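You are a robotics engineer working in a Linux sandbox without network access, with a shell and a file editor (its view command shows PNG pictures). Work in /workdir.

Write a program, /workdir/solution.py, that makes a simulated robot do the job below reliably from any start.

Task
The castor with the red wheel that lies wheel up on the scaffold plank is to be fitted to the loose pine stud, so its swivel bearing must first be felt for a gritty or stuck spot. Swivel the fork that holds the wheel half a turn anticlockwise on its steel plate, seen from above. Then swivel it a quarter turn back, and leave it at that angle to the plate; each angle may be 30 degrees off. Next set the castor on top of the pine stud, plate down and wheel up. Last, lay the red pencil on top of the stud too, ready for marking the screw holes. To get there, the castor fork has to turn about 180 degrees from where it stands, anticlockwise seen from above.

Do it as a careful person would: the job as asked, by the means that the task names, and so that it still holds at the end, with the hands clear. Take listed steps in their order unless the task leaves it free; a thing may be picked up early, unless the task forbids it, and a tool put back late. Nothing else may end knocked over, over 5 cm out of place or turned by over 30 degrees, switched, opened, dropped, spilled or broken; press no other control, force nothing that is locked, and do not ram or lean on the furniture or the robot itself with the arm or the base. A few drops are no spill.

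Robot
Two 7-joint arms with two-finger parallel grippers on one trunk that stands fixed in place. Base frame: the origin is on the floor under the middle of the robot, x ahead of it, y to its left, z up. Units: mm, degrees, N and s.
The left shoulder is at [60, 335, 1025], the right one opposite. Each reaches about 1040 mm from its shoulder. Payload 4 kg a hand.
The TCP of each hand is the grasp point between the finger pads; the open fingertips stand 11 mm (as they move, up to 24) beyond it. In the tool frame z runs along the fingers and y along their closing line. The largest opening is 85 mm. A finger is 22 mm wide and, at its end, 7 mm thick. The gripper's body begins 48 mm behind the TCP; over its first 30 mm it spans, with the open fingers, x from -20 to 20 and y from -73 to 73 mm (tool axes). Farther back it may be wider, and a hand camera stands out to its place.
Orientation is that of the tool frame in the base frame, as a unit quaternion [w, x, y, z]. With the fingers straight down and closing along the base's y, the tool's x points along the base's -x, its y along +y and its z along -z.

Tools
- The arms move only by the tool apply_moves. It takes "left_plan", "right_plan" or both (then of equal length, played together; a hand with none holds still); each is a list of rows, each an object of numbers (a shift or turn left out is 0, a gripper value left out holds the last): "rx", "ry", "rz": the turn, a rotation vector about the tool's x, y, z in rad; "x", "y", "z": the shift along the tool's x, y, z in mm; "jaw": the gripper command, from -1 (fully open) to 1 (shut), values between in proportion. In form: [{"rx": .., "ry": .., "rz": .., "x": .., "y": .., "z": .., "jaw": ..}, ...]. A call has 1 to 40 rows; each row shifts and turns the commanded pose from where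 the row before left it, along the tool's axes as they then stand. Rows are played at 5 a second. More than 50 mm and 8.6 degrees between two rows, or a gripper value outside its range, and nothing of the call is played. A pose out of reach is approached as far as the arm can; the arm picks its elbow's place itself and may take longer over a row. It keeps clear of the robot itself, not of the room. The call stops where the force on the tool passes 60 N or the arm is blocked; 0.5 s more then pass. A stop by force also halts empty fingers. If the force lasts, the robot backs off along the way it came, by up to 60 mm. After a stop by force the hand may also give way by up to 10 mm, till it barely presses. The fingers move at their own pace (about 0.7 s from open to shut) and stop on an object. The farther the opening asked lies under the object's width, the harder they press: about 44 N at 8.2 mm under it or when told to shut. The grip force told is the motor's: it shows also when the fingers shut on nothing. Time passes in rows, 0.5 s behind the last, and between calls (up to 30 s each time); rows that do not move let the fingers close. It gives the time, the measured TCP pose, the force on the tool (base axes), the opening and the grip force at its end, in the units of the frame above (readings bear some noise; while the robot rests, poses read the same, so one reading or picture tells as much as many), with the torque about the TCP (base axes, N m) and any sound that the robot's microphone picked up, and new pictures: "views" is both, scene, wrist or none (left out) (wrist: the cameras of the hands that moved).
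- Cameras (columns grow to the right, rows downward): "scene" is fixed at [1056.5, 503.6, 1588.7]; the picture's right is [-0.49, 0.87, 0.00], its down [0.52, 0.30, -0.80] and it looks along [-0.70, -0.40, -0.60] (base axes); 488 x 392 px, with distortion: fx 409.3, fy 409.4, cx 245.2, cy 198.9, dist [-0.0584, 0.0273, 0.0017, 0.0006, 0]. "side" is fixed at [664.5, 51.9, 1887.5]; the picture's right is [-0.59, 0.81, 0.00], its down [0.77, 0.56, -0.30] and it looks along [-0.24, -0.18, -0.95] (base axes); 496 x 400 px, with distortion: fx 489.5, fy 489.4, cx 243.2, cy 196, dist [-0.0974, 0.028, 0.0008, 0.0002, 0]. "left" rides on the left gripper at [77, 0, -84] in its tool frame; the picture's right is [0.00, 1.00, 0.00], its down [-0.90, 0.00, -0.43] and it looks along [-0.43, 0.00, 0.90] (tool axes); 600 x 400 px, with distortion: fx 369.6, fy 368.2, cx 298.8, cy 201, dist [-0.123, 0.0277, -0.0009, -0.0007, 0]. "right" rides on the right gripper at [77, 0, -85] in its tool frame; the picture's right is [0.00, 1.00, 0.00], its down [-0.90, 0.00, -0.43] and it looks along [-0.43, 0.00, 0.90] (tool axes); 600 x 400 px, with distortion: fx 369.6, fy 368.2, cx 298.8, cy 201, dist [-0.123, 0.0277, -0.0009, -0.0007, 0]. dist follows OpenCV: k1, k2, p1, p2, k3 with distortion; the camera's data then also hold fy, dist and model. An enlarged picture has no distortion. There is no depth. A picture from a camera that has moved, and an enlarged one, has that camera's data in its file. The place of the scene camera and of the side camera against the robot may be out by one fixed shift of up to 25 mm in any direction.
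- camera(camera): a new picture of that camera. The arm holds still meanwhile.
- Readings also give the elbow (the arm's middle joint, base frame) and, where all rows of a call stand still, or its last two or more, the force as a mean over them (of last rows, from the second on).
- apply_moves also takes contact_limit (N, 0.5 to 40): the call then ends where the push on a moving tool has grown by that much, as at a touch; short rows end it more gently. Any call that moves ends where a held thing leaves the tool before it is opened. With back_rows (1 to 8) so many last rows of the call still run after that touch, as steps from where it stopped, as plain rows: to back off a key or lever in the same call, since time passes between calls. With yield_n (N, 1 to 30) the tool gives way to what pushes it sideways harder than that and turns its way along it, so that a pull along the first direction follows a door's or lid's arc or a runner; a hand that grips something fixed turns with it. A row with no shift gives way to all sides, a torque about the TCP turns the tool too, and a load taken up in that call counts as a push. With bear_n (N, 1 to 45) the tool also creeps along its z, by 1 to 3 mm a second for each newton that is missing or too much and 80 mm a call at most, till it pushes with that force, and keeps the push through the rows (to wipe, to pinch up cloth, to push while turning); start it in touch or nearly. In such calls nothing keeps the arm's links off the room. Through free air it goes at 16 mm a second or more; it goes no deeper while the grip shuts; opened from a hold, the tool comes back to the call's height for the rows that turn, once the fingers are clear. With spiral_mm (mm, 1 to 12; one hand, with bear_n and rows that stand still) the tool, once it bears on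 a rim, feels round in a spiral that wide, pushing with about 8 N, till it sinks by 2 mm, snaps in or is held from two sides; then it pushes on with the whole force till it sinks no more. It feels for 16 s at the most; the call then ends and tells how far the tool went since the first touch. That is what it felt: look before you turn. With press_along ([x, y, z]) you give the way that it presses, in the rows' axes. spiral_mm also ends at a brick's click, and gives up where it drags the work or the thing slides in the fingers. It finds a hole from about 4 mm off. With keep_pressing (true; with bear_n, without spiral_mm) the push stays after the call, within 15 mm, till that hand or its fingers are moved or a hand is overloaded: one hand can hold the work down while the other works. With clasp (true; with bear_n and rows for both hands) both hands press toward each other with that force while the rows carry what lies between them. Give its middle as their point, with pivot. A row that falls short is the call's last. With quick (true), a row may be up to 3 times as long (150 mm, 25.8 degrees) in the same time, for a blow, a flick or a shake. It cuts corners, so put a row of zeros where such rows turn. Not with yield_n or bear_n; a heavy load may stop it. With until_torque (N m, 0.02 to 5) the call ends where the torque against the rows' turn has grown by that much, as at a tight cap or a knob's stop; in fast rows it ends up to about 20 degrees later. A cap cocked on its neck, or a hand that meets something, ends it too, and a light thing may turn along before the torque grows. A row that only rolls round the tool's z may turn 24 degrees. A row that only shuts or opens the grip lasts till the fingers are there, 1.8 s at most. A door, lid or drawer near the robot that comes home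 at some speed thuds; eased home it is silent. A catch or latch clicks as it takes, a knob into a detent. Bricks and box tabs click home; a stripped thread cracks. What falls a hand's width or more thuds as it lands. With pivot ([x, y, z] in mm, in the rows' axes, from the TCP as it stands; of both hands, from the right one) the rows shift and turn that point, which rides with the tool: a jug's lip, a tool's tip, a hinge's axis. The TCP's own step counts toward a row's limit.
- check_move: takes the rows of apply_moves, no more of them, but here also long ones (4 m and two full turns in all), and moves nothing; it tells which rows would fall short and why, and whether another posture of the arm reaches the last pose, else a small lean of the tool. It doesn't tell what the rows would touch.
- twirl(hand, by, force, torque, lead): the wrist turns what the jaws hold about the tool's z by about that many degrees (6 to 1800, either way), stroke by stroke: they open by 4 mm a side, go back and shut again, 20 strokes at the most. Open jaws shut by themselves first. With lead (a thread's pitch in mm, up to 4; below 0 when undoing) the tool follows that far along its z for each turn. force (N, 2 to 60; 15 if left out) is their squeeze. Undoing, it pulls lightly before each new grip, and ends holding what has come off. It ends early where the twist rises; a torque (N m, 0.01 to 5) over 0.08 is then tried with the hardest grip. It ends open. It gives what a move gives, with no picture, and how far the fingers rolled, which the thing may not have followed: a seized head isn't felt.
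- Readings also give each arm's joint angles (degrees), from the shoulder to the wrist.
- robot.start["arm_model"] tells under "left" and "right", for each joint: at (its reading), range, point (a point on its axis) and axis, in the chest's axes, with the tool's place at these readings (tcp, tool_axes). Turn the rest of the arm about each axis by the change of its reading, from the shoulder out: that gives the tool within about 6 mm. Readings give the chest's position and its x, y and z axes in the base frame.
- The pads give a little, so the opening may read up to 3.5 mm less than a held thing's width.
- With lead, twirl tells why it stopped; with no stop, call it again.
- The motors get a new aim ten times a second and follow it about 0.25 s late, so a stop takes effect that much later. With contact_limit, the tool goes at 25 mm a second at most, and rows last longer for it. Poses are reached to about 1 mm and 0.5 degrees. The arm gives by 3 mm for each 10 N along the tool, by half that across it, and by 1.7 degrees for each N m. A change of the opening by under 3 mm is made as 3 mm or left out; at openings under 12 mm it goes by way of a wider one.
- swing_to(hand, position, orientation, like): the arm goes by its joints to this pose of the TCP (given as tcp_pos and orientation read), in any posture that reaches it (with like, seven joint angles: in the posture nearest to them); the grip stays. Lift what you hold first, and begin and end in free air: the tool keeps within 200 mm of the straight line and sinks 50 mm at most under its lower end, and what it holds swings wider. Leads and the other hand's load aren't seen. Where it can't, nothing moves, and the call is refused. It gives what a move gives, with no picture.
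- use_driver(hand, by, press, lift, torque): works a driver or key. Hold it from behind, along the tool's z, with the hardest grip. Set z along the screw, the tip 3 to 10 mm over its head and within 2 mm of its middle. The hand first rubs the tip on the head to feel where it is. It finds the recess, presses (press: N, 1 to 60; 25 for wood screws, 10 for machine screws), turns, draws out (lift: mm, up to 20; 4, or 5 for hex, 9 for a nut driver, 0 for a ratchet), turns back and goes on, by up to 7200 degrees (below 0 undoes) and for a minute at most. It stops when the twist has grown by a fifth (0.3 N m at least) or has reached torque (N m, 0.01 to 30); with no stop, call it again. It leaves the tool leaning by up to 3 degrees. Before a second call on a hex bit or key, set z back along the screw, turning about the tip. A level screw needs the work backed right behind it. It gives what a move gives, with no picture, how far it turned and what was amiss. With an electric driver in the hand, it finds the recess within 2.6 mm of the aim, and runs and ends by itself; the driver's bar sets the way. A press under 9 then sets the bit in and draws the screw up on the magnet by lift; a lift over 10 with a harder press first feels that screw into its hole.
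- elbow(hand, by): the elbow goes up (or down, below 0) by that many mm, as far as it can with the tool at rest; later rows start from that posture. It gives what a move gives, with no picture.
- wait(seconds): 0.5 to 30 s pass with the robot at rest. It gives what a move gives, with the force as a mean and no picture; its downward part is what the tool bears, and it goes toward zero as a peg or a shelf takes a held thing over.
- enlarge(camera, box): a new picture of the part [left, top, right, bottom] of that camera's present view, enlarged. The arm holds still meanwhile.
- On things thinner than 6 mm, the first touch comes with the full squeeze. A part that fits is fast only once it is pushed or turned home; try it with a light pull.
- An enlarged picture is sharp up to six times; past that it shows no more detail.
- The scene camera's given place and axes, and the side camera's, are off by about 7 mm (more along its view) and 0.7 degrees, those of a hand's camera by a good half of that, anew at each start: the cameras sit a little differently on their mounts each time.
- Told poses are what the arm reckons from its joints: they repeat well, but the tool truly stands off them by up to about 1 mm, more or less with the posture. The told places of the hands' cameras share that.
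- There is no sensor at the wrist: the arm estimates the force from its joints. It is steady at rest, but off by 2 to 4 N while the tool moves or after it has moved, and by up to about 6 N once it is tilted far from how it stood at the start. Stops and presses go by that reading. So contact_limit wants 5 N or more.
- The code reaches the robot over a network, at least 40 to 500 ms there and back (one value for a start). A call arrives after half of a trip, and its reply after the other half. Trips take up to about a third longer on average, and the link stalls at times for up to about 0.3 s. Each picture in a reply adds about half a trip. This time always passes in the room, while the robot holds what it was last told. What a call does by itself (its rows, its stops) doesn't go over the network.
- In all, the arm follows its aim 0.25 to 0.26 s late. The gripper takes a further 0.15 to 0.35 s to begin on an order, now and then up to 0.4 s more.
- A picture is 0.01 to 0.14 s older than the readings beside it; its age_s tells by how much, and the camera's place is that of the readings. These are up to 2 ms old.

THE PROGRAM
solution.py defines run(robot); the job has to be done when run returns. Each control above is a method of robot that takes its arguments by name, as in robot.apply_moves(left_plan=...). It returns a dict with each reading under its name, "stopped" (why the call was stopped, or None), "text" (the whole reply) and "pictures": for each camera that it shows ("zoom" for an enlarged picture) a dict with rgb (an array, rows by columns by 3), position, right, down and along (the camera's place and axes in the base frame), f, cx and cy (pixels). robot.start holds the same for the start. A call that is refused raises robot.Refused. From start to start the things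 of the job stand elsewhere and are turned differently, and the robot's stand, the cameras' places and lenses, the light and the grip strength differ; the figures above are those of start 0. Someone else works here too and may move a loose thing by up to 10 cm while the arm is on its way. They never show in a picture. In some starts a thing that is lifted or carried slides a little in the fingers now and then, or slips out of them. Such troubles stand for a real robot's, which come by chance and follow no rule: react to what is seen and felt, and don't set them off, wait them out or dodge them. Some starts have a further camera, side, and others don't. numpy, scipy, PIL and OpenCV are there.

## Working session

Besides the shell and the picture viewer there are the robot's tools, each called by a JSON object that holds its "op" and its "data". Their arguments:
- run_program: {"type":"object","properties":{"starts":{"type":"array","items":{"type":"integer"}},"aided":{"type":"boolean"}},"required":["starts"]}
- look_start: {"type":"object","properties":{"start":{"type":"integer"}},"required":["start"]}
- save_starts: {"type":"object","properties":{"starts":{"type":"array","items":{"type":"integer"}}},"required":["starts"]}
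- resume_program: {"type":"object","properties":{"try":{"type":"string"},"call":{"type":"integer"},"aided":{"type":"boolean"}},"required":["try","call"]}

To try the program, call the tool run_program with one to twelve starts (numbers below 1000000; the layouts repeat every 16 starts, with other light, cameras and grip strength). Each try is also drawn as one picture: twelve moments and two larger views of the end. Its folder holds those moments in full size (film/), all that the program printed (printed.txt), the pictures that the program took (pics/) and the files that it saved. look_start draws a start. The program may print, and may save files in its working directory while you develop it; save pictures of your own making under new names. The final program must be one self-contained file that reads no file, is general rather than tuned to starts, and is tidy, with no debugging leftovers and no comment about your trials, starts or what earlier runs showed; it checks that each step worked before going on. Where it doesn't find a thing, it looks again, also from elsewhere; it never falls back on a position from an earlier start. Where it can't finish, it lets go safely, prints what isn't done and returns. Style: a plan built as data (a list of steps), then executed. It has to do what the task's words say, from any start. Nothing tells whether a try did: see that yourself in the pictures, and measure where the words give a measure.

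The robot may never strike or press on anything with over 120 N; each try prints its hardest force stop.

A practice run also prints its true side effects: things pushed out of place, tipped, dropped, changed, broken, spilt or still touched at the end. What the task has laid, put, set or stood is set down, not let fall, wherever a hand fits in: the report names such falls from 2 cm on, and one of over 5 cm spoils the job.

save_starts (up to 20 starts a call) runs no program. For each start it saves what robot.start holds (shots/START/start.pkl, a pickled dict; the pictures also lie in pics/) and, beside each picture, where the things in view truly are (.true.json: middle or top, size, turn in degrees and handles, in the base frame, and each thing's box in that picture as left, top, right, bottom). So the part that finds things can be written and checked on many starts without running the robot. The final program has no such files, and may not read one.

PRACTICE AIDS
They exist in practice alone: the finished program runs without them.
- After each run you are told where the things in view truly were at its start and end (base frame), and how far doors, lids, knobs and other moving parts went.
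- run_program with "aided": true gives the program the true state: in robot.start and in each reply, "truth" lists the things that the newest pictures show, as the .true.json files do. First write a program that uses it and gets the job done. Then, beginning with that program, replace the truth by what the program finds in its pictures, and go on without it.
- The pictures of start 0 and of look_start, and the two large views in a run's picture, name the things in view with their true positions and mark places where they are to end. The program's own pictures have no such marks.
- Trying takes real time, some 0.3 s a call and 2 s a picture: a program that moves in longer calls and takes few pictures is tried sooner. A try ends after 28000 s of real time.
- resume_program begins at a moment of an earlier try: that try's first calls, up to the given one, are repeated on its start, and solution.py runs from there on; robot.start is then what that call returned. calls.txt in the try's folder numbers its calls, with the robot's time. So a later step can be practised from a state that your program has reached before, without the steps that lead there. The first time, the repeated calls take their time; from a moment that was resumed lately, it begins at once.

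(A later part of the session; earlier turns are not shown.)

```bash
cd /workdir/dev; wc -l vision.py job.py; cat job.py
```

```text
  450 vision.py
  603 job.py
 1053 total


# ---------------------------------------------------------------- the arms

class Setback(Exception):
    """A step didn't work out; it may be tried again."""


class Arm:
    """An arm that works with its fingers straight down; its yaws count the wrist's whole turns."""

    def __init__(self, robot, side):
        self.robot, self.side, self.reply = robot, side, robot.start
        self.sign = 1 if side == "left" else -1
        self.shoulder = SHOULDER * [1, self.sign, 1]
        self.camera_shift = np.zeros(3)
        self.loaded = False

    def reading(self, name):
        return self.reply[f"{self.side}_{name}"]

    @property
    def axes(self):
        return Rotation.from_quat(np.roll(self.reading("orientation"), -1)).as_matrix()

    @property
    def pose(self):
        pos = np.array(self.reading("tcp_pos"), float)
        rough = self.middle_yaw(pos) - self.sign * self.reading("joint angles")[6]
        x, y, _ = -self.axes[:, 0]
        return Pose(pos, rough + wrap(np.degrees(np.arctan2(y, x)) - rough))

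    @property
    def cramped(self):
        """Whether the shoulder or the wrist is turned over, which leaves its joints little travel."""
        joints = self.reading("joint angles")
        return abs(joints[0]) > 110 or joints[5] < 0

    def middle_yaw(self, pos):
        """The yaw at which the wrist stands in the middle of its range."""
        x, y, _ = pos - self.shoulder
        return 180 + np.degrees(np.arctan2(y, x))

    def easy_yaw(self, pos, yaw, period):
        """Of the yaws that lie whole periods from this one, the one nearest that middle."""
        return self.middle_yaw(pos) + wrap(yaw - self.middle_yaw(pos), period)

    def overturn(self, pose):
        """By how many degrees a pose lies outside the range in which the wrist turns freely."""
        return max(0.0, abs(pose.yaw - self.middle_yaw(pose.pos)) - WRIST_SWING)

    def stretch(self, pos):
        """The share of its reach that the arm needs for this place."""
        return np.linalg.norm(pos + WRIST_HEIGHT * UP - self.shoulder) / WRIST_REACH

    def facing_ahead(self, pos, back=0.0):
        """A pose in reach, so far back from a place, with the camera facing away from the trunk."""
        middle = self.middle_yaw(pos)
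        yaw = np.clip(180 - 180 * self.sign, middle - WRIST_SWING, middle + WRIST_SWING)
        pos = pos - back * heading(yaw)
        room = np.sqrt(max(WRIST_REACH ** 2 - (pos[2] + WRIST_HEIGHT - self.shoulder[2]) ** 2, 0))
        pull = max(0.0, 1 - room / apart(pos, self.shoulder))
        return Pose(pos + pull * (self.shoulder - pos) * [1, 1, 0], yaw)

    def play(self, rows, **options):
        """Plays rows and gives the reason if they were stopped."""
        self.reply = self.robot.apply_moves(**{f"{self.side}_plan": rows}, **options)
        if self.loaded and (self.reading("width") < 3 or self.reading("finger_force") < 5):
            self.loaded = False
            raise Setback("what the hand held has slipped out")
        return self.reply["stopped"]

    def rows_to(self, goal, pace):
        start, axes = self.pose, self.axes
        tilt = Rotation.from_matrix((spin(start.yaw) @ FINGERS_DOWN).T @ axes).as_rotvec()
        turn = abs(goal.yaw - start.yaw) + np.degrees(np.linalg.norm(tilt))
        count = 1 + int(max(np.linalg.norm(goal.pos - start.pos) / pace, turn / 8))
        rows = []
        for share in np.arange(1, count + 1) / count:
            aim = (spin(start.toward(goal, share).yaw) @ FINGERS_DOWN
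                   @ Rotation.from_rotvec((1 - share) * tilt).as_matrix())
            step = (*axes.T @ (goal.pos - start.pos) / count, *Rotation.from_matrix(axes.T @ aim).as_rotvec())
            rows.append(dict(zip(("x", "y", "z", "rx", "ry", "rz"), map(float, step))))
            axes = aim
        return rows

    def move(self, goal, pace=40.0, within=25.0, **options):
        """Goes straight to a pose; with contact_limit, tells whether a touch ended the move."""
        for _ in range(2):
            rows = self.rows_to(goal, pace) + [REST]
            for first in range(0, len(rows), 40):
                stopped = self.play(rows[first:first + 40], **options)
                if stopped and "contact_limit" in options:
                    return True
                if stopped:
                    raise Setback(stopped)
            miss = np.linalg.norm(self.pose.pos - goal.pos)
            if miss < 2:
                break
        if miss > within or abs(self.pose.yaw - goal.yaw) > 8:
            raise Setback(f"the {self.side} hand can't get there")
        return False

    def swing(self, goal):
        """Goes to a pose by the joints, into an easy posture; stays where it is if there is no such way."""
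        orientation = np.roll(Rotation.from_matrix(spin(goal.yaw) @ FINGERS_DOWN).as_quat(), 1)
        roll = float(self.sign * (self.middle_yaw(goal.pos) - goal.yaw))
        with suppress(self.robot.Refused):
            self.reply = self.robot.swing_to(hand=self.side, position=goal.pos.tolist(),
                                             orientation=orientation.tolist(), like=[*EASY_POSTURE, roll])

    def reach_in(self, goal):
        """Goes slowly to a pose where nothing should touch the hand."""
        if self.move(goal, pace=5, within=3.5, contact_limit=TOUCH):
            raise Setback("something is in the way of the fingers")

    def feel_down(self, z):
        """Sinks till the hand or its load touches, and tells whether it did above this height."""
        return self.move(self.pose.at(z), pace=3, contact_limit=TOUCH)

    def bear(self, rows, force):
        """Plays rows while the hand presses down."""
        stopped = self.play([REST] * 3 + rows, bear_n=force)
        if stopped:
            raise Setback(stopped)

    def twist(self, turn, force):
        if self.overturn(Pose(self.pose.pos, self.pose.yaw + turn)) > 35:
            raise Setback("the wrist is at the end of its range")
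        count = 1 + int(abs(turn) / 8)
        self.bear([{"rz": float(-np.radians(turn) / count)}] * count, force)

    def set_opening(self, opening):
        self.loaded = False
        self.play([{"jaw": float(1 - 2 * min(opening, FULL_OPENING) / FULL_OPENING)}])

    def grip(self, name, least, most):
        self.play([{"jaw": 1.0}])
        self.loaded = self.reading("width") > 3
        if not least < self.reading("width") < most:
            raise Setback(f"the fingers didn't close on the {name}")

    def shot_of(self, picture):
        position = np.array(picture["position"]) + spin(self.pose.yaw) @ self.camera_shift
        return Shot({**picture, "position": position}, (self.pose.pos, self.axes, self.reading("width")))

    def look(self):
        return self.shot_of(self.robot.camera(camera=self.side)["pictures"][self.side])

    def align_camera(self, places, yaws, true_z):
        """Corrects the camera's place on the hand so that these sightings of one point agree; gives the point."""
        seen = np.array([complex(x, y) for x, y, _ in places])
        basis = np.column_stack([np.ones(len(seen)), -np.exp(1j * np.radians(yaws))])
        point, shift = np.linalg.lstsq(basis, seen, rcond=None)[0]
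        rise = true_z - np.mean(places, axis=0)[2]
        if np.abs(basis @ (point, shift) - seen).max() > 3 or abs(rise) > 35:
            raise Setback("the views of the castor don't agree")
        self.camera_shift += (shift.real, shift.imag, rise)
        return np.array([point.real, point.imag, true_z])


def hand_room(hand, opening, points, pencil_at=None):
    """The least gap between points of the room and a hand, with a pencil if its place in it is given."""
    tips, links, knuckles = opening / 2 + 11, opening / 2 + 28, opening / 4 + 52
    parts = [((-12, -tips, -24), (12, tips, 15)), ((-18, -links, 15), (18, links, 48)),
             ((-20, -knuckles, 48), (20, knuckles, 95)), ((-40, -45, 78), (40, 45, 300)),
             ((-102, -30, 62), (-40, 30, 300))]
    if pencil_at is not None:
        half = (PENCIL_LENGTH - PENCIL_BODY[0] / 2, PENCIL_BODY[1] / 2, PENCIL_BODY[2] / 2)
        parts.append((pencil_at - half, pencil_at + half))
    local = hand.local(points)
    return min(np.linalg.norm(local - np.clip(local, low, high), axis=1).min() for low, high in parts)


def home_in(look, aim, tolerance):
    """Aims look at what it finds till that lies where it is aimed; gives None if it loses the thing."""
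    for _ in range(3):
        found = look(aim)
        if found is None or apart(found.pos, aim) < tolerance:
            return found
        aim = found.pos
    return None


def search(name, look, near):
    """Looks for a thing where it should be, then from elsewhere."""
    for x, y in SEARCH_SHIFTS:
        found = home_in(look, near + (x, y, 0), 50)
        if found:
            return found
    raise Setback(f"the {name} is nowhere in sight")


# ---------------------------------------------------------------- the job

class Job:
    """What is known of the things, and the actions and checks that the plan is made of."""

    def __init__(self, robot):
        self.arms = [Arm(robot, "left"), Arm(robot, "right")]
        self.hint = self.first_glimpse(robot.start["pictures"])
        self.arm = min(self.arms, key=lambda arm: arm.stretch(self.hint))
        self.level = self.hint[2]
        self.castor = self.stud = self.pencil = self.shot = None
        self.turned = 0.0
        self.furthest = None
        self.surveyed = self.level_felt = False

    @property
    def top(self):
        return self.level + STUD[2]

    def first_glimpse(self, pictures):
        """Where the castor seems to stand in the first pictures; else the ground in front of the hands."""
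        arms = {arm.side: arm for arm in self.arms}
        shots = [arms[name].shot_of(picture) if name in arms else Shot(picture) for name, picture in pictures.items()]
        hands = min(arm.pose.pos[2] for arm in self.arms)
        castors = [see_castor([sighting]) for shot in shots for sighting in see_wheels(shot)]
        castors = [castor for castor in castors if castor.evidence > 0 and castor.pos[0] > 0
                   and castor.pos[2] < hands and min(arm.stretch(castor.pos) for arm in self.arms) < 1.2]
        if castors:
            return max(castors, key=lambda castor: castor.evidence).pos
        return np.array([0.7 * WRIST_REACH, 0.0, hands - CLEAR_HEIGHT])

    # Getting about.

    def employ(self, *places):
        """Changes arms if these places need it, and puts the idle one out of the way."""
        if max(map(self.arm.stretch, places)) > 0.95:
            self.arm = min(self.arms, key=lambda arm: max(map(arm.stretch, places)))
        for arm in self.arms:
            if arm is not self.arm and arm.sign * arm.pose.pos[1] < PARK[1] - 30:
                park = np.array([PARK[0], arm.sign * PARK[1], self.level + OVERVIEW_HEIGHT])
                self.travel(arm, arm.facing_ahead(park))
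        return self.arm

    def rise(self, arm):
        if arm.pose.pos[2] < self.level + CLEAR_HEIGHT - 30:
            arm.move(arm.pose.at(self.level + CLEAR_HEIGHT), pace=25)

    def travel(self, arm, goal):
        """Takes an empty, open hand over everything to a pose."""
        self.rise(arm)
        if arm.reading("width") < FULL_OPENING - 4:
            arm.set_opening(FULL_OPENING)
        if arm.cramped:
            arm.move(arm.pose.at(self.level + OVERVIEW_HEIGHT))
            arm.swing(goal.at(self.level + OVERVIEW_HEIGHT))
        arm.move(goal)

    def release(self):
        self.arm.set_opening(self.arm.reading("width") + 22)
        self.rise(self.arm)

    def let_go(self):
        """Sets down what the hand holds and takes the hand clear."""
        self.surveyed = False
        if self.arm.loaded:
            self.arm.feel_down(self.level + PENCIL_GRIP - 3)
        self.release()

    # Looking.

    def overview(self, aim):
        pos = np.array([max(aim[0], NEAREST_AIM), aim[1], self.level + OVERVIEW_HEIGHT])
        arm = self.employ(pos - OVERVIEW_BACK * heading(0))
        self.travel(arm, arm.facing_ahead(pos, OVERVIEW_BACK))
        self.shot = arm.look()
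        return self.shot

    def look_for_castor(self, aim):
        castors = [see_castor([sighting]) for sighting in see_wheels(self.overview(aim))]
        return max((c for c in castors if c.evidence > PLATE_EVIDENCE), key=lambda c: c.evidence, default=None)

    def look_for_stud(self, aim):
        return self.stud_in(self.overview(aim), aim, 320, range(-90, 90, 3), STUD_EVIDENCE)

    def look_for_pencil(self, aim):
        return self.pencil_in(self.overview(aim), aim)

    def stud_in(self, shot, near, reach, yaws, least):
        evidence, stud = see_stud(shot, np.append(near[:2], self.top), reach, yaws, self.castor.bodies)
        return Pose(stud.pos, wrap(stud.yaw, 180)) if evidence > least else None

    def pencil_in(self, shot, near, guess=None):
        """The pencil nearest a place, lying on the stud or on the plank."""
        wheel = shot.cover([self.castor.wheel.world(1.2 * WHEEL_SHAPE)])
        pencils = []
        for sighting in see_pencils(shot, self.level, guess):
            if wheel[sighting.blob.area].mean() < 0.5:
                high, low = (shot.onto(sighting.pose.pos, z + PENCIL_BODY[2] / 2) for z in (self.top, self.level))
                pencils.append(Pose(high if self.over_stud(high, 0) else low, sighting.pose.yaw))
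        return min(pencils, key=lambda pencil: apart(pencil.pos, near), default=None)

    def over_stud(self, points, margin):
        return bool(np.all(np.abs(self.stud.local(points)[..., :2]) < np.array(STUD[:2]) / 2 - margin))

    def sight_wheel(self):
        """A close look at the wheel, which should stand about where it was."""
        wheel = self.castor.wheel
        for sighting in see_wheels(self.arm.look(), guess=wheel):
            if apart(sighting.pose.pos, wheel.pos) < 60 and abs(wrap(sighting.pose.yaw - wheel.yaw, 180)) < 15:
                return sighting
        raise Setback("the castor isn't where it was")

    def note_castor(self, castor, swivel=0.0):
        """Keeps count of the fork's turn on its plate, which should have changed by swivel."""
        if self.furthest is not None:
            self.turned += swivel + wrap(castor.angle - self.castor.angle - swivel, 180)
        self.castor = castor

    def survey(self):
        near = self.castor.pos if self.castor else self.hint
        self.note_castor(search("castor", self.look_for_castor, near))
        if not self.level_felt:
            self.level = self.castor.pos[2]
        self.stud = search("stud", self.look_for_stud, (self.stud or self.castor).pos)
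        self.pencil = self.pencil_in(self.shot, self.stud.pos)
        self.surveyed = True

    def feel_level(self):
        """Touches the stud lightly: the cameras tell heights too roughly for the flat pencil."""
        opening = 15
        tips = fingertip_reach(opening)
        above = self.stud.at(self.level + CLEAR_HEIGHT).pos
        arm = self.employ(above)
        self.travel(arm, arm.facing_ahead(above))
        arm.set_opening(opening)
        arm.move(arm.pose.at(self.top + tips + 50))
        if not arm.feel_down(self.top + tips - 22) or arm.pose.pos[2] > self.top + tips + 42:
            raise Setback("the stud wasn't felt where it was seen")
        self.level, self.level_felt = arm.pose.pos[2] - tips - STUD[2], True
        self.stud = self.stud.at(self.top)
        self.rise(arm)

    # The castor.

    def footing(self):
        """The height of what the castor stands on."""
        return self.top if self.over_stud(self.castor.pos, 0) else self.level

    def held_fork(self, turn):
        """The pose of the fork in the fingers, once the hand has turned by so much."""
        hand = self.arm.pose
        return Pose(hand.pos - FORK_GRIP * UP, hand.yaw + 180 * round((self.castor.fork.yaw + turn - hand.yaw) / 180))

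    def grip_fork(self, anticlockwise):
        """Looks at the castor from three sides, then takes its fork on the swivel's axis."""
        fork, foot = self.castor.fork, self.footing()
        above = fork.at(foot + CASTOR_LOOK).pos
        arm = self.employ(above, self.stud.at(self.level + CLEAR_HEIGHT).pos)
        yaws = arm.easy_yaw(above, fork.yaw + 90, 180) + np.array([90, 0, -90]) * (1 if anticlockwise else -1)
        sightings = []
        for yaw in yaws:
            self.travel(arm, Pose(above, yaw))
            sightings.append(self.sight_wheel())
        axle = arm.align_camera([sighting.pose.pos for sighting in sightings], yaws, foot + AXLE_HEIGHT)
        castor = see_castor(sightings)
        fork = fork_of(axle, castor.fork.yaw)
        self.note_castor(replace(castor, fork=fork))
        grip = Pose(fork.pos, yaws[-1] + wrap(fork.yaw - yaws[-1], 180))
        arm.move(grip.at(foot + CASTOR_LOOK - 15))
        arm.set_opening(FORK_WIDTH + 22)
        arm.reach_in(grip.at(foot + FORK_GRIP))
        if not wheel_shows(arm.look(), fork):
            raise Setback("the castor isn't between the fingers")
        arm.grip("fork", FORK_WIDTH - 4, FORK_WIDTH + 4)

    def swivel(self, goal):
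        """Turns the fork to this angle from where it first stood, pressing the plate down so that it stays."""
        if not self.arm.loaded:
            self.grip_fork(anticlockwise=goal > self.turned)
        self.furthest = self.furthest or 0.0
        force = 12.0
        for _ in range(7):
            missing = goal - self.turned
            if abs(missing) < 7:
                break
            turn, before = missing / np.ceil(abs(missing) / 65), self.turned
            self.arm.twist(turn, force)
            fork = self.held_fork(turn)
            castor = Castor.best(fork, plate_evidence(self.arm.look(), fork))
            if castor.evidence < PLATE_EVIDENCE:
                raise Setback("the plate doesn't show under the fork")
            self.note_castor(castor, turn)
            self.furthest = max(self.furthest, self.turned)
            if abs(self.turned - before - turn) > 12:
                force = 25.0

    def half_turned(self):
        return (self.furthest or 0.0) > 180 - ANGLE_TOLERANCE

    def quarter_back(self):
        return self.half_turned() and abs(self.turned - 90) < ANGLE_TOLERANCE

    def castor_place(self):
        """Where along the stud the castor goes: in reach, with room for the pencil and far from where that lies."""
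        def above(along):
            return self.stud.world((along, 0, CLEAR_HEIGHT - STUD[2]))

        def stretch(along):
            beside = above(along - np.sign(along) * SPACING)
            return max(1.0, self.arm.stretch(above(along)), min(arm.stretch(beside) for arm in self.arms))

        halves = sorted((60, -60), key=lambda along: -apart(above(along), self.pencil.pos) if self.pencil else 0)
        return min(halves + [-SPACING], key=stretch)

    def hold_over_stud(self, aim):
        """Holds the castor over its place on a stud that lies at aim, and looks for the stud from there."""
        arm, hand = self.arm, self.arm.pose
        self.stud = Pose(aim, self.stud.yaw)
        pos = self.stud.world((self.castor_place(), 0, CASTOR_GAP + FORK_GRIP))
        least = wrap(self.stud.yaw - self.castor.plate_yaw, 180)
        turn = min((least, least - np.sign(least) * 180), key=lambda t: arm.overturn(Pose(pos, hand.yaw + t)))
        arm.move(Pose(pos, hand.yaw + turn), pace=30)
        self.castor = replace(self.castor, fork=self.held_fork(turn), plate_yaw=self.castor.plate_yaw + turn)
        stud = self.stud_in(arm.look(), aim, 130, self.stud.yaw + np.arange(-45, 46, 3), HALF_HIDDEN_STUD_EVIDENCE)
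        if stud is None:
            return None
        along = stud.local(aim)[0]  # its ends don't show from here
        self.stud = Pose(stud.world((along, 0, 0)), stud.yaw)
        return self.stud

    def set_castor(self):
        if not self.arm.loaded:
            self.grip_fork(anticlockwise=False)
        arm = self.arm
        lifted = arm.pose.at(self.top + CASTOR_GAP + FORK_GRIP)
        arm.move(lifted, pace=15)
        if not home_in(self.hold_over_stud, self.stud.pos, 20):
            arm.move(lifted, pace=30)
            raise Setback("the stud doesn't show under the castor")
        along, _, height = self.stud.local(arm.pose.pos)
        arm.move(Pose(self.stud.world((along, 0, height)), arm.pose.yaw))
        if not arm.feel_down(self.top + FORK_GRIP - 6):
            raise Setback("the stud isn't under the castor")
        self.release()
        self.survey()

    def castor_set(self):
        if not self.surveyed:
            return False
        along, across, height = np.abs(self.stud.local(self.castor.pos))
        return across < 18 and 35 < along < (STUD[0] - PLATE[0]) / 2 and height < STUD[2]

    # The pencil.

    def pencil_place(self):
        along = self.stud.local(self.castor.pos)[0]
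        along = np.clip(along - np.sign(along) * SPACING, -115, 115)
        return self.stud.world((along, 0, PENCIL_BODY[2] / 2))

    def hand_at_place(self, grip):
        """The pose of the hand that puts the pencil, taken with this grip, on its place along the stud."""
        yaw = grip.yaw + wrap(self.stud.yaw - grip.yaw, 180)
        return Pose(Pose(self.pencil_place(), yaw).world(-grip.local(self.pencil.pos)), yaw)

    def choose_pencil_grip(self):
        """The grip with the most room round the hand: (room, pose, opening)."""
        arm, castor = self.arm, np.vstack(self.castor.bodies)
        beside = np.vstack([castor, self.stud.world(STUD_EDGES)]) if self.pencil.pos[2] < self.top else castor
        options = []
        for opening, along, flip in itertools.product((44, 28), range(-60, 61, 15), (0, 180)):
            pos = self.pencil.world((along, 0, PENCIL_GRIP - PENCIL_BODY[2] / 2))
            grip = Pose(pos, arm.easy_yaw(pos, self.pencil.yaw + flip, 360))
            place = self.hand_at_place(grip)
            room = min(hand_room(grip, opening, beside), hand_room(place, opening, castor))
            effort = 0.3 * (arm.overturn(grip) + arm.overturn(place)) + 0.003 * abs(grip.yaw - arm.pose.yaw)
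            options.append((min(room, 15) + 0.25 * opening - 0.06 * abs(along) - effort, room, grip, opening))
        return max(options, key=lambda option: (option[1] > LEAST_ROOM, option[0]))[1:]

    def watch_pencil(self, along, across):
        """Checks that the pencil still lies within these distances of where it was."""
        pencil = self.pencil_in(self.arm.look(), self.pencil.pos, self.pencil)
        if (pencil is None or np.any(np.abs(self.pencil.local(pencil.pos)[:2]) > (along, across))
                or abs(wrap(pencil.yaw - self.pencil.yaw, 180)) > 10):
            raise Setback("the pencil isn't where it was")
        return pencil

    def draw_pencil_out(self):
        """With the fingertips on it, draws the pencil away from the stud's side."""
        arm = self.arm
        along, across, _ = self.stud.local(self.pencil.pos)
        side = np.sign(across)
        along += 15 * np.sign(along - self.stud.local(self.castor.pos)[0])
        pos = self.stud.world((along, side * max(abs(across), STUD[1] / 2 + 16), 0))
        press = Pose(pos, arm.easy_yaw(pos, self.stud.yaw - 90 * side, 360))
        self.travel(arm, press.at(self.level + CLEAR_HEIGHT))
        arm.set_opening(0)
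        arm.feel_down(self.level + fingertip_reach(0))
        arm.bear([{"x": 5.0}] * 10, 6)
        self.rise(arm)

    def grip_pencil(self):
        """Takes the pencil, looking again on the way down, and gives the pose of the grip."""
        clear = self.level + CLEAR_HEIGHT
        arm = self.employ(self.pencil.at(clear).pos, np.append(self.pencil_place()[:2], clear))
        self.travel(arm, self.choose_pencil_grip()[1].at(clear))
        self.pencil = self.watch_pencil(35, 25)
        room, grip, opening = self.choose_pencil_grip()
        if room < LEAST_ROOM:
            self.draw_pencil_out()
            raise Setback("the pencil lay too close to the stud")
        arm.move(grip.at(clear))
        arm.set_opening(opening)
        arm.reach_in(grip.at(grip.pos[2] + 30))
        self.watch_pencil(25, opening / 2 - 8)
        arm.reach_in(grip)
        self.watch_pencil(30, opening / 2 - 5)
        arm.grip("pencil", 4, PENCIL_BODY[1] + 5)
        return grip

    def way_round_castor(self, start, end, pencil_at):
        """The most direct way on which the hand and the pencil keep clear of the castor."""
        def via(along, across, yaw):
            return Pose(self.stud.world((along, across, height)), yaw)

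        def room(way):
            poses = [a.toward(b, share) for a, b in zip([start] + way, way) for share in np.linspace(0, 1, 20)]
            return min(25, *(hand_room(pose, PENCIL_BODY[1], castor, pencil_at) for pose in poses))

        castor = np.vstack(self.castor.bodies)
        (x0, y0, height), (x1, _, _) = self.stud.local([start.pos, end.pos])
        wide = np.copysign(max(abs(y0), 180), y0)
        return max(([end], [via(x1, y0, end.yaw), end], [via(x0, wide, start.yaw), via(x1, wide, end.yaw), end]),
                   key=lambda way: round(room(way)))

    def lay_pencil(self):
        self.pencil = search("pencil", self.look_for_pencil, (self.pencil or self.stud).pos)
        if self.pencil_laid():
            return
        grip = self.grip_pencil()
        arm, place = self.arm, self.hand_at_place(grip)
        height = place.pos[2] + PENCIL_GAP
        arm.move(grip.at(height), pace=15)
        for pose in self.way_round_castor(grip.at(height), place.at(height), grip.local(self.pencil.pos)):
            arm.move(pose, pace=30)
        if not arm.feel_down(place.pos[2] - 6):
            raise Setback("the stud isn't under the pencil")
        self.release()
        self.survey()

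    def pencil_laid(self):
        if not self.surveyed or self.pencil is None:
            return False
        ends = self.pencil.world([(side * PENCIL_BODY[0] / 2, 0, 0) for side in (-1, 1)])
        return self.pencil.pos[2] > self.top and self.over_stud(ends, 7)

    # The end.

    def hands_clear(self):
        return all(not arm.loaded and arm.pose.pos[2] > self.level + CLEAR_HEIGHT - 30 for arm in self.arms)


# ---------------------------------------------------------------- the plan

@dataclass(frozen=True)
class Step:
    name: str
    action: Callable
    check: Callable
    tries: int = 5


PLAN = [
    Step("find the castor and the stud", Job.survey, lambda job: job.surveyed, tries=2),
    Step("feel the height of the stud", Job.feel_level, lambda job: job.level_felt),
    Step("swivel the fork half a turn anticlockwise", partial(Job.swivel, goal=180), Job.half_turned),
    Step("swivel the fork a quarter turn back", partial(Job.swivel, goal=90), Job.quarter_back),
    Step("set the castor on the stud", Job.set_castor, Job.castor_set),
    Step("lay the pencil on the stud", Job.lay_pencil, Job.pencil_laid, tries=7),
    Step("take the hands clear", Job.let_go, Job.hands_clear),
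]


def run(robot):
    """Always does the first step whose check fails, so a step that has come undone is done again."""
    job, failures = Job(robot), Counter()

    def attempt(name, action, check=lambda _: True):
        try:
            action(job)
            if not check(job):
                raise Setback("its check failed")
        except (Setback, robot.Refused) as trouble:
            print(f"Trying to {name}: {trouble}")
            return False
        return True

    def left_to_do():
        return [step for step in PLAN if not step.check(job)]

    for _ in range(MOST_STEPS):
        step = next(iter(left_to_do()), None)
        if step is None or failures[step] == step.tries:
            break
        if not attempt(step.name, step.action, step.check):
            failures[step] += 1
            attempt("let go", Job.let_go)
    undone = [step.name for step in left_to_do()]
    if not job.hands_clear():
        attempt("let go", Job.let_go)
    print("Not done: " + "; ".join(undone) if undone else "Done.")
```

```bash
cd /workdir/dev; cat vision.py
```

```text
"""Swivels a castor's fork on its plate, then puts the castor and a pencil on a pine stud."""

import itertools
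from collections import Counter
from contextlib import suppress
from dataclasses import dataclass, replace
from functools import partial
from typing import Callable

import cv2
import numpy as np
from scipy.optimize import least_squares
from scipy.spatial.transform import Rotation

# Sizes of the things of the job, in mm.
WHEEL_RADIUS, WHEEL_WIDTH, WHEEL_BEVEL = 35.0, 26.6, 1.5
AXLE_HEIGHT, TRAIL = 52.3, 18.0
FORK_WIDTH = 38.0
PLATE = (84.0, 64.0, 3.0)
STUD = (420.0, 89.0, 38.0)
PENCIL_LENGTH = 175.0
PENCIL_BODY = (152.0, 13.6, 7.0)

# The robot, in mm, degrees and N.
SHOULDER = np.array([60.0, 335.0, 1025.0])
WRIST_HEIGHT, WRIST_REACH, WRIST_SWING = 310.0, 715.0, 150.0
EASY_POSTURE = (0.0, 20.0, -30.0, 80.0, 10.0, 85.0)
FULL_OPENING = 85.0
TOUCH = 7.0
FINGERS_DOWN = np.diag([-1.0, 1.0, -1.0])
REST = {"x": 0.0}
PARK = (350.0, 430.0)  # where an idle hand waits, ahead and aside
NEAREST_AIM = 440.0  # looking at nearer places would bring a hand too close to the trunk

# Heights of the TCP over the plank, or over what the thing rests on.
OVERVIEW_HEIGHT, CLEAR_HEIGHT, CASTOR_LOOK = 270.0, 160.0, 135.0
FORK_GRIP, PENCIL_GRIP = 50.0, 25.5

# Distances that the moves keep, in mm.
OVERVIEW_BACK = 150.0  # from the hand to what it looks at from above
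CASTOR_GAP, PENCIL_GAP = 22.0, 13.0  # between a carried thing and the stud's top
SPACING = 150.0  # between the middles of the castor and the pencil on the stud
LEAST_ROOM = 6.0  # beside a finger that goes down
SEARCH_SHIFTS = ((0, 0), (0, -180), (0, 180), (130, 0), (-100, 0), (0, -400), (0, 400))

# What the checks ask for.
ANGLE_TOLERANCE = 15.0
PLATE_EVIDENCE = 8.0
STUD_EVIDENCE, HALF_HIDDEN_STUD_EVIDENCE = 0.9, 0.65
MOST_STEPS = 50

UP = np.array([0.0, 0.0, 1.0])


# ---------------------------------------------------------------- geometry

def heading(yaw):
    return np.array([np.cos(np.radians(yaw)), np.sin(np.radians(yaw)), 0.0])


def spin(yaw):
    return np.column_stack([heading(yaw), heading(yaw + 90), UP])


def wrap(angle, period=360.0):
    return (angle + period / 2) % period - period / 2


def apart(a, b):
    """The level distance between two places."""
    return float(np.hypot(*(a - b)[:2]))


def box(x, y, z):
    """Corners of the box with these (low, high) spans."""
    return np.array(list(itertools.product(x, y, z)), float)


def centred_box(size):
    return box(*[(-s / 2, s / 2) for s in size])


def wheel_rims():
    turn = np.linspace(0, 2 * np.pi, 40, endpoint=False)
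    rims = [(WHEEL_RADIUS, WHEEL_WIDTH / 2 - WHEEL_BEVEL), (WHEEL_RADIUS - WHEEL_BEVEL, WHEEL_WIDTH / 2)]
    return np.array([(r * np.cos(a), side * w, r * np.sin(a))
                     for r, w in rims for side in (-1, 1) for a in turn])


WHEEL_SHAPE = wheel_rims()
FLAT_PENCIL = centred_box(PENCIL_BODY)
PENCIL_ON_EDGE = FLAT_PENCIL[:, [0, 2, 1]] + (PENCIL_BODY[1] - PENCIL_BODY[2]) / 2 * UP
STUD_EDGES = np.vstack([np.linspace(a, b, 60) for a, b in itertools.combinations(
    box((-STUD[0] / 2, STUD[0] / 2), (-STUD[1] / 2, STUD[1] / 2), (0,)), 2)])


@dataclass(frozen=True)
class Pose:
    """A place and a turn about the vertical."""
    pos: np.ndarray
    yaw: float

    def world(self, points):
        return np.asarray(points, float) @ spin(self.yaw).T + self.pos

    def local(self, points):
        return (np.asarray(points, float) - self.pos) @ spin(self.yaw)

    def at(self, z):
        return Pose(np.append(self.pos[:2], z), self.yaw)

    def toward(self, other, share):
        return Pose(self.pos + share * (other.pos - self.pos), self.yaw + share * (other.yaw - self.yaw))


def fingertip_reach(opening):
    """How far the fingertips stand beyond the TCP at this opening."""
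    return float(np.interp(opening, [0, 15, 36, 55, 70, 85], [24, 24, 23, 20, 16.5, 11]))


# ---------------------------------------------------------------- pictures

class Shot:
    """A picture with its camera; for a hand's camera, also what the fingers hide."""

    def __init__(self, picture, tool=None):
        self.rgb = cv2.GaussianBlur(picture["rgb"].astype(np.float32), (0, 0), 0.7) + 4.0
        self.origin = np.array(picture["position"], float)
        self.axes = np.array([picture[k] for k in ("right", "down", "along")], float)
        self.f = float(picture["f"])
        self.matrix = np.array([[self.f, 0, picture["cx"]],
                                [0, picture.get("fy", self.f), picture["cy"]], [0, 0, 1]], float)
        self.dist = np.array(picture.get("dist", np.zeros(5)), float)
        self.clear = np.ones(self.rgb.shape[:2], bool)
        if tool is not None:
            self.clear &= ~self.cover(self.finger_hulls(*tool))
        self.clear[:2] = self.clear[-2:] = self.clear[:, :2] = self.clear[:, -2:] = False
        red, green, blue = np.moveaxis(self.rgb, 2, 0)
        self.redness = (red - green - np.abs(green - blue)) / (red + 12)

    @staticmethod
    def finger_hulls(tcp, axes, opening):
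        inner, tip = opening / 2 - 4, fingertip_reach(opening) + 3
        pad = np.vstack([box((-14, 14), (inner, inner + 16), (tip,)),
                         box((-17, 17), (inner, inner + 28), (tip - 48,))])
        link = np.vstack([box((-22, 22), (inner, inner + 30), (tip - 46,)), box((-22, 22), (8, 75), (-55,))])
        return [(part * [1, side, 1]) @ axes.T + tcp for part in (pad, link) for side in (-1, 1)]

    def flat(self, points):
        """Undistorted picture coordinates, in pixels from the optical axis."""
        local = (np.asarray(points, float) - self.origin) @ self.axes.T
        return self.f * local[..., :2] / np.maximum(local[..., 2:], 5.0)

    def distort(self, flat):
        x, y = np.moveaxis(flat / self.f, -1, 0)
        k1, k2, p1, p2, k3 = self.dist
        r2 = np.minimum(x * x + y * y, 2.0)
        gain = 1 + r2 * (k1 + r2 * (k2 + r2 * k3))
        u = x * gain + 2 * p1 * x * y + p2 * (r2 + 2 * x * x)
        v = y * gain + 2 * p2 * x * y + p1 * (r2 + 2 * y * y)
        return np.stack([u, v], -1) * self.matrix[[0, 1], [0, 1]] + self.matrix[:2, 2]

    def pixels(self, points):
        return self.distort(self.flat(points))

    def undistort(self, pixels):
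        pixels = np.asarray(pixels, np.float64).reshape(-1, 1, 2)
        return self.f * cv2.undistortPoints(pixels, self.matrix, self.dist)[:, 0]

    def ray(self, flat):
        """The line of sight, scaled to unit depth."""
        return np.append(flat / self.f, 1.0) @ self.axes

    def onto(self, point, z):
        """Where the line of sight through a point meets this level."""
        return self.origin + (point - self.origin) * (z - self.origin[2]) / (point[2] - self.origin[2])

    def cover(self, bodies):
        """The pixels that these convex bodies cover."""
        mask = np.zeros(self.rgb.shape[:2], np.uint8)
        for body in bodies:
            ring = hull(np.clip(self.flat(body), -4 * self.f, 4 * self.f))
            share = np.linspace(0, 1, 8, endpoint=False)[None, :, None]
            ring = (ring[:, None] * (1 - share) + np.roll(ring, -1, 0)[:, None] * share).reshape(-1, 2)
            cv2.fillPoly(mask, [np.round(self.distort(ring)).astype(np.int32)], 1)
        return mask > 0

    def sample(self, image, points):
        """The values of an image at these points of the room (an array of rows by columns by 3)."""
        pixels = self.pixels(points).astype(np.float32)
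        return cv2.remap(image.astype(np.float32), pixels, None, cv2.INTER_LINEAR)

    def red_blobs(self):
        mask = cv2.morphologyEx((self.redness > 0.3).astype(np.uint8), cv2.MORPH_CLOSE, disc(1))
        blobs = []
        for patch in patches(mask):
            if np.percentile(self.redness[patch], 80) > 0.42:
                blobs += [Blob(self, part, patch & ~part) for part in split_off_sticks(patch)]
        return blobs


def disc(radius):
    return cv2.getStructuringElement(cv2.MORPH_ELLIPSE, (2 * round(radius) + 1,) * 2)


def grown(mask, radius):
    return cv2.dilate(mask.astype(np.uint8), disc(radius)) > 0


def outlines(mask):
    return cv2.findContours(mask.astype(np.uint8), cv2.RETR_EXTERNAL, cv2.CHAIN_APPROX_NONE)[0]


def patches(mask):
    """The connected parts of a mask with their holes filled, specks left out."""
    return [cv2.drawContours(np.zeros(mask.shape, np.uint8), [rim], -1, 1, -1) > 0
            for rim in outlines(mask) if cv2.contourArea(rim) >= 45]


def split_off_sticks(patch):
    """A patch, the thin parts that stand out from it, and what is left without one or two of them."""
    depth = cv2.distanceTransform(patch.astype(np.uint8), cv2.DIST_L2, 3)
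    radius = 0.65 * depth.max()
    thin = patch & (cv2.distanceTransform((depth < radius).astype(np.uint8), cv2.DIST_L2, 3) > radius + 2)
    sticks = [part for part in patches(thin) if max(cv2.minAreaRect(outlines(part)[0])[1]) > 1.5 * radius]
    rests = [patch & ~(one | other) for one, other in itertools.combinations_with_replacement(sticks, 2)]
    return [patch] + sticks + [part for rest in rests for part in patches(rest)]


def hull(points):
    return points[cv2.convexHull(points.astype(np.float32), returnPoints=False)[:, 0]]


def outside(ring, points):
    """How far points lie outside a convex, anticlockwise ring (below 0: inside)."""
    edges = np.roll(ring, -1, 0) - ring
    normals = edges[:, ::-1] * [1, -1] / (np.linalg.norm(edges, axis=1, keepdims=True) + 1e-9)
    return (points @ normals.T - (ring * normals).sum(1)).max(1)


class Blob:
    """A red patch; its rim holds only the points that can lie on a convex body's outline."""

    def __init__(self, shot, area, neighbour):
        self.shot, self.area = shot, area
        self.clear = shot.clear & ~grown(neighbour, 3)
        rim = outlines(area)[0][:, 0]
        flat = shot.undistort(rim)
        self.ring = hull(flat)
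        free = self.clear[rim[:, 1], rim[:, 0]]
        self.whole = free.mean() > 0.97
        flat = flat[free & (outside(self.ring, flat) > -1.8)]
        self.rim = flat[::max(1, len(flat) // 150)]


@dataclass(frozen=True)
class Sighting:
    pose: Pose
    misfit: float
    overlap: float
    blob: Blob


def fit_outline(blob, shape, guesses, likely_z=None):
    """Fits a convex shape to a blob, from the best of the guesses."""
    shot = blob.shot

    def gaps(p):
        return outside(hull(shot.flat(Pose(p[:3], p[3]).world(shape))), blob.rim) + 0.3

    def residuals(p, first):
        pull = [0.0 if likely_z is None else (p[2] - likely_z) / 4]
        return np.concatenate([gaps(p), pull, 0.01 * (p - first)])

    def judge(p):
        pose = Pose(p[:3], wrap(p[3], 180))
        model, seen = shot.cover([pose.world(shape)]) & blob.clear, blob.area & blob.clear
        overlap = (model & seen).sum() / max(1, (model | seen).sum())
        allowed = max(1.5, 0.8 * shot.f / np.linalg.norm(pose.pos - shot.origin))
        return Sighting(pose, float(np.abs(gaps(p)).mean() / allowed), float(overlap), blob)

    starts = sorted((np.append(g.pos, g.yaw) for g in guesses), key=lambda p: np.abs(gaps(p)).mean())
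    fits = [least_squares(residuals, p, args=(p,), loss="soft_l1", max_nfev=40, diff_step=1e-5).x
            for p in starts[:3]]
    return min(map(judge, fits), key=lambda s: s.misfit - s.overlap)


def see_wheels(shot, guess=None):
    """Upright wheels in a picture, the largest first; the pose is the wheel's middle and its plane."""
    found = []
    for blob in shot.red_blobs():
        middle, sides, _ = cv2.minAreaRect(blob.ring.astype(np.float32))
        if len(blob.rim) < 25 or (blob.whole and max(sides) > 3.2 * min(sides)):
            continue
        depth = 2.06 * WHEEL_RADIUS * shot.f / max(sides)
        centre = shot.origin + depth * shot.ray(np.array(middle))
        guesses = [Pose(centre, yaw) for yaw in range(0, 180, 15)] + ([guess] if guess else [])
        sighting = fit_outline(blob, WHEEL_SHAPE, guesses)
        if sighting.misfit < 1 and sighting.overlap > 0.4:
            found.append(sighting)
    return sorted(found, key=lambda s: -s.blob.area.sum())


def see_pencils(shot, level, guess=None):
    """Pencils that lie near this level, the largest first; the pose is that of the red body, lying flat."""
    found = []
    z = guess.pos[2] if guess else level + PENCIL_BODY[2] / 2
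    for blob in shot.red_blobs():
        rays = np.array([shot.ray(p) for p in blob.ring])
        if len(blob.rim) < 25 or rays[:, 2].max() > -0.15:
            continue
        ground = shot.origin + rays * (z - shot.origin[2]) / rays[:, 2:]
        middle, sides, yaw = cv2.minAreaRect(ground[:, :2].astype(np.float32))
        if max(sides) < 2.5 * min(sides) or min(sides) > 2.5 * PENCIL_BODY[1]:
            continue
        yaw += 90 * (sides[1] > sides[0])
        hidden = max(0.0, PENCIL_BODY[0] - max(sides)) / 2
        guesses = [Pose(np.append(middle, z) + k * hidden * heading(yaw), yaw) for k in (-1, 1)]
        guesses += [guess] if guess else []
        sighting = min((fit_outline(blob, shape, guesses, z) for shape in (FLAT_PENCIL, PENCIL_ON_EDGE)),
                       key=lambda s: s.misfit - s.overlap + abs(s.pose.pos[2] - z) / 40)
        if sighting.misfit < 1 and sighting.overlap > 0.55:
            found.append(sighting)
    return sorted(found, key=lambda s: -s.blob.area.sum())


def wheel_of(fork):
    """A fork's pose is at the foot of the swivel's axis and points the way the wheel trails."""
    return Pose(fork.world((TRAIL, 0, AXLE_HEIGHT)), fork.yaw)


def fork_of(axle, yaw):
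    return Pose(axle - TRAIL * heading(yaw) - AXLE_HEIGHT * UP, yaw)


def wheel_shows(shot, fork):
    """Whether the picture is red where, and only where, this fork holds its wheel."""
    model = shot.cover([wheel_of(fork).world(WHEEL_SHAPE)]) & shot.clear
    red = (shot.redness > 0.3) & grown(model, 40) & shot.clear
    return (model & red).sum() > 0.77 * (model | red).sum()


def plate_evidence(shot, fork):
    """Edge evidence for the plate under this fork, at each whole degree of the plate's yaw."""
    hidden = shot.cover([wheel_of(fork).world(WHEEL_SHAPE * 1.04), fork.world(box((-16, 27), (-20, 20), (12, 60)))])
    half_x, half_y = PLATE[0] / 2, PLATE[1] / 2
    edge = [((t, s * half_y), (0, s)) for s in (-1, 1) for t in np.arange(2 - half_x, half_x, 3.2)]
    edge += [((s * half_x, t), (s, 0)) for s in (-1, 1) for t in np.arange(2 - half_y, half_y, 3.2)]
    spots, normals = (np.pad(np.array(part, float), ((0, 0), (0, 1))) for part in zip(*edge))
    turns = np.array([spin(yaw).T for yaw in range(180)])
    layers = np.dstack([np.log(shot.rgb[..., 0] / shot.rgb[..., 2]), np.log(shot.rgb.sum(2)),
                        shot.clear & ~hidden])
    best = np.full(180, -np.inf)
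    for shift in itertools.product(np.linspace(-3.6, 3.6, 7), repeat=2):
        middle = fork.pos + [*shift, 0.7 * PLATE[2]]
        inner, outer = (shot.sample(layers, middle + (spots + k * normals) @ turns) for k in (-1.6, 1.6))
        step = outer - inner
        evidence = np.tanh(step[..., 0] / 0.12) + 0.5 * np.tanh(np.abs(step[..., 1]) / 0.2) - 0.55
        best = np.maximum(best, (evidence * (np.minimum(inner, outer)[..., 2] > 0.99)).sum(1))
    return best


@dataclass(frozen=True)
class Castor:
    fork: Pose
    plate_yaw: float
    evidence: float

    @classmethod
    def best(cls, fork, evidence):
        return cls(fork, float(evidence.argmax()), float(evidence.max()))

    @property
    def pos(self):
        return self.fork.pos

    @property
    def angle(self):
        """The fork's angle to the plate, which shows only up to half turns."""
        return wrap(self.fork.yaw - self.plate_yaw, 180)

    @property
    def wheel(self):
        return wheel_of(self.fork)

    @property
    def bodies(self):
        """Convex bodies that hold the plate, the fork and the wheel."""
        return [Pose(self.pos, self.plate_yaw).world(centred_box(PLATE) * 1.15),
                self.fork.world(box((-22, 30), (-24, 24), (0, 64))), self.wheel.world(WHEEL_SHAPE)]


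def see_castor(sightings):
    """The castor from views of its wheel; where the plate shows tells on which side the axis is."""
    first = sightings[0].pose.yaw
    yaws = np.array([first + wrap(s.pose.yaw - first, 180) for s in sightings])
    axle = np.mean([s.pose.pos for s in sightings], axis=0)
    options = []
    for flip in (0, 180):
        evidence = [plate_evidence(s.blob.shot, fork_of(s.pose.pos, yaw + flip)) for s, yaw in zip(sightings, yaws)]
        options.append(Castor.best(fork_of(axle, yaws.mean() + flip), np.mean(evidence, axis=0)))
    return max(options, key=lambda castor: castor.evidence)


def stud_map(shot, layers, middle, yaw, reach, cell):
    """Evidence for the stud's top at this yaw on a grid round middle; gives the best place on it."""
    half_x, half_y, band = STUD[0] / 2, STUD[1] / 2, max(4.0, cell)
    nx, ny = (int((reach + half + 3 * band) / cell) for half in (half_x, half_y))
    gx, gy = np.meshgrid(np.arange(-nx, nx + 1) * cell, np.arange(-ny, ny + 1) * cell)
    grid = Pose(middle, yaw).world(np.dstack([gx, gy, np.zeros_like(gx)]))
    pine, light, warm, seen = np.moveaxis(shot.sample(layers, grid), 2, 0)
    seen = (seen > 0.99).astype(np.float32)

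    def moved(image, x, y):
        return np.roll(image, (-round(y / cell), -round(x / cell)), (0, 1))

    def mean(values, weight, x, y, doubt):
        size = (round(x / cell) | 1, round(y / cell) | 1)
        return cv2.blur(values * weight, size) / (cv2.blur(weight, size) + doubt)

    def border(x, y, length_x, length_y):
        dx, dy = np.sign(x) * band, np.sign(y) * band
        fall = sum(np.tanh((moved(layer, -dx, -dy) - moved(layer, dx, dy)) / scale)
                   for layer, scale in ((pine, 0.3), (light, 0.25))) / 2
        return moved(mean(fall, moved(seen, -dx, -dy) * moved(seen, dx, dy), length_x, length_y, 0.15), x, y)

    sides = [border(0, s * half_y, STUD[0], band) for s in (-1, 1)]
    ends = sum(border(s * half_x, 0, band, STUD[1]) for s in (-1, 1))
    top = (STUD[0] - 30, STUD[1] - 30, 1e-5)
    level, square = (mean(warm ** n, seen, *top) for n in (1, 2))
    patchy = np.sqrt(np.maximum(square - level ** 2, 0))
    striped = sum(mean(np.minimum(np.abs(moved(pine, *d) - moved(pine, *-d)), 1),
                       moved(seen, *d) * moved(seen, *-d), *top) for d in 8 * np.eye(2))
    score = np.minimum(*sides) + 0.5 * sum(sides) + 0.5 * ends - 1.0 * patchy - 2.5 * striped
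    score -= 1e-4 * np.hypot(gx, gy)
    score[(np.abs(gx) > reach) | (np.abs(gy) > reach)] = -np.inf
    spot = np.unravel_index(score.argmax(), score.shape)
    return float(score[spot]), Pose(grid[spot], yaw)


def see_stud(shot, middle, reach, yaws=range(0, 180, 3), hide=()):
    """The stud's top, level with middle and within reach of it: (evidence, pose)."""
    red, _, blue = np.moveaxis(shot.rgb, 2, 0)
    light = shot.rgb.sum(2)
    pine = np.log(np.maximum(red - blue, 0) + 0.03 * light)
    seen = shot.clear & ~shot.cover(hide) & ~grown(shot.redness > 0.3, 3)
    layers = np.dstack([pine, np.log(light), np.log(red / blue), seen])
    _, pose = max((stud_map(shot, layers, middle, yaw, reach, 4.0) for yaw in yaws), key=lambda m: m[0])
    return max((stud_map(shot, layers, pose.pos, pose.yaw + turn, 10, 1.5) for turn in np.arange(-3, 3.1, 0.75)),
               key=lambda m: m[0])
```

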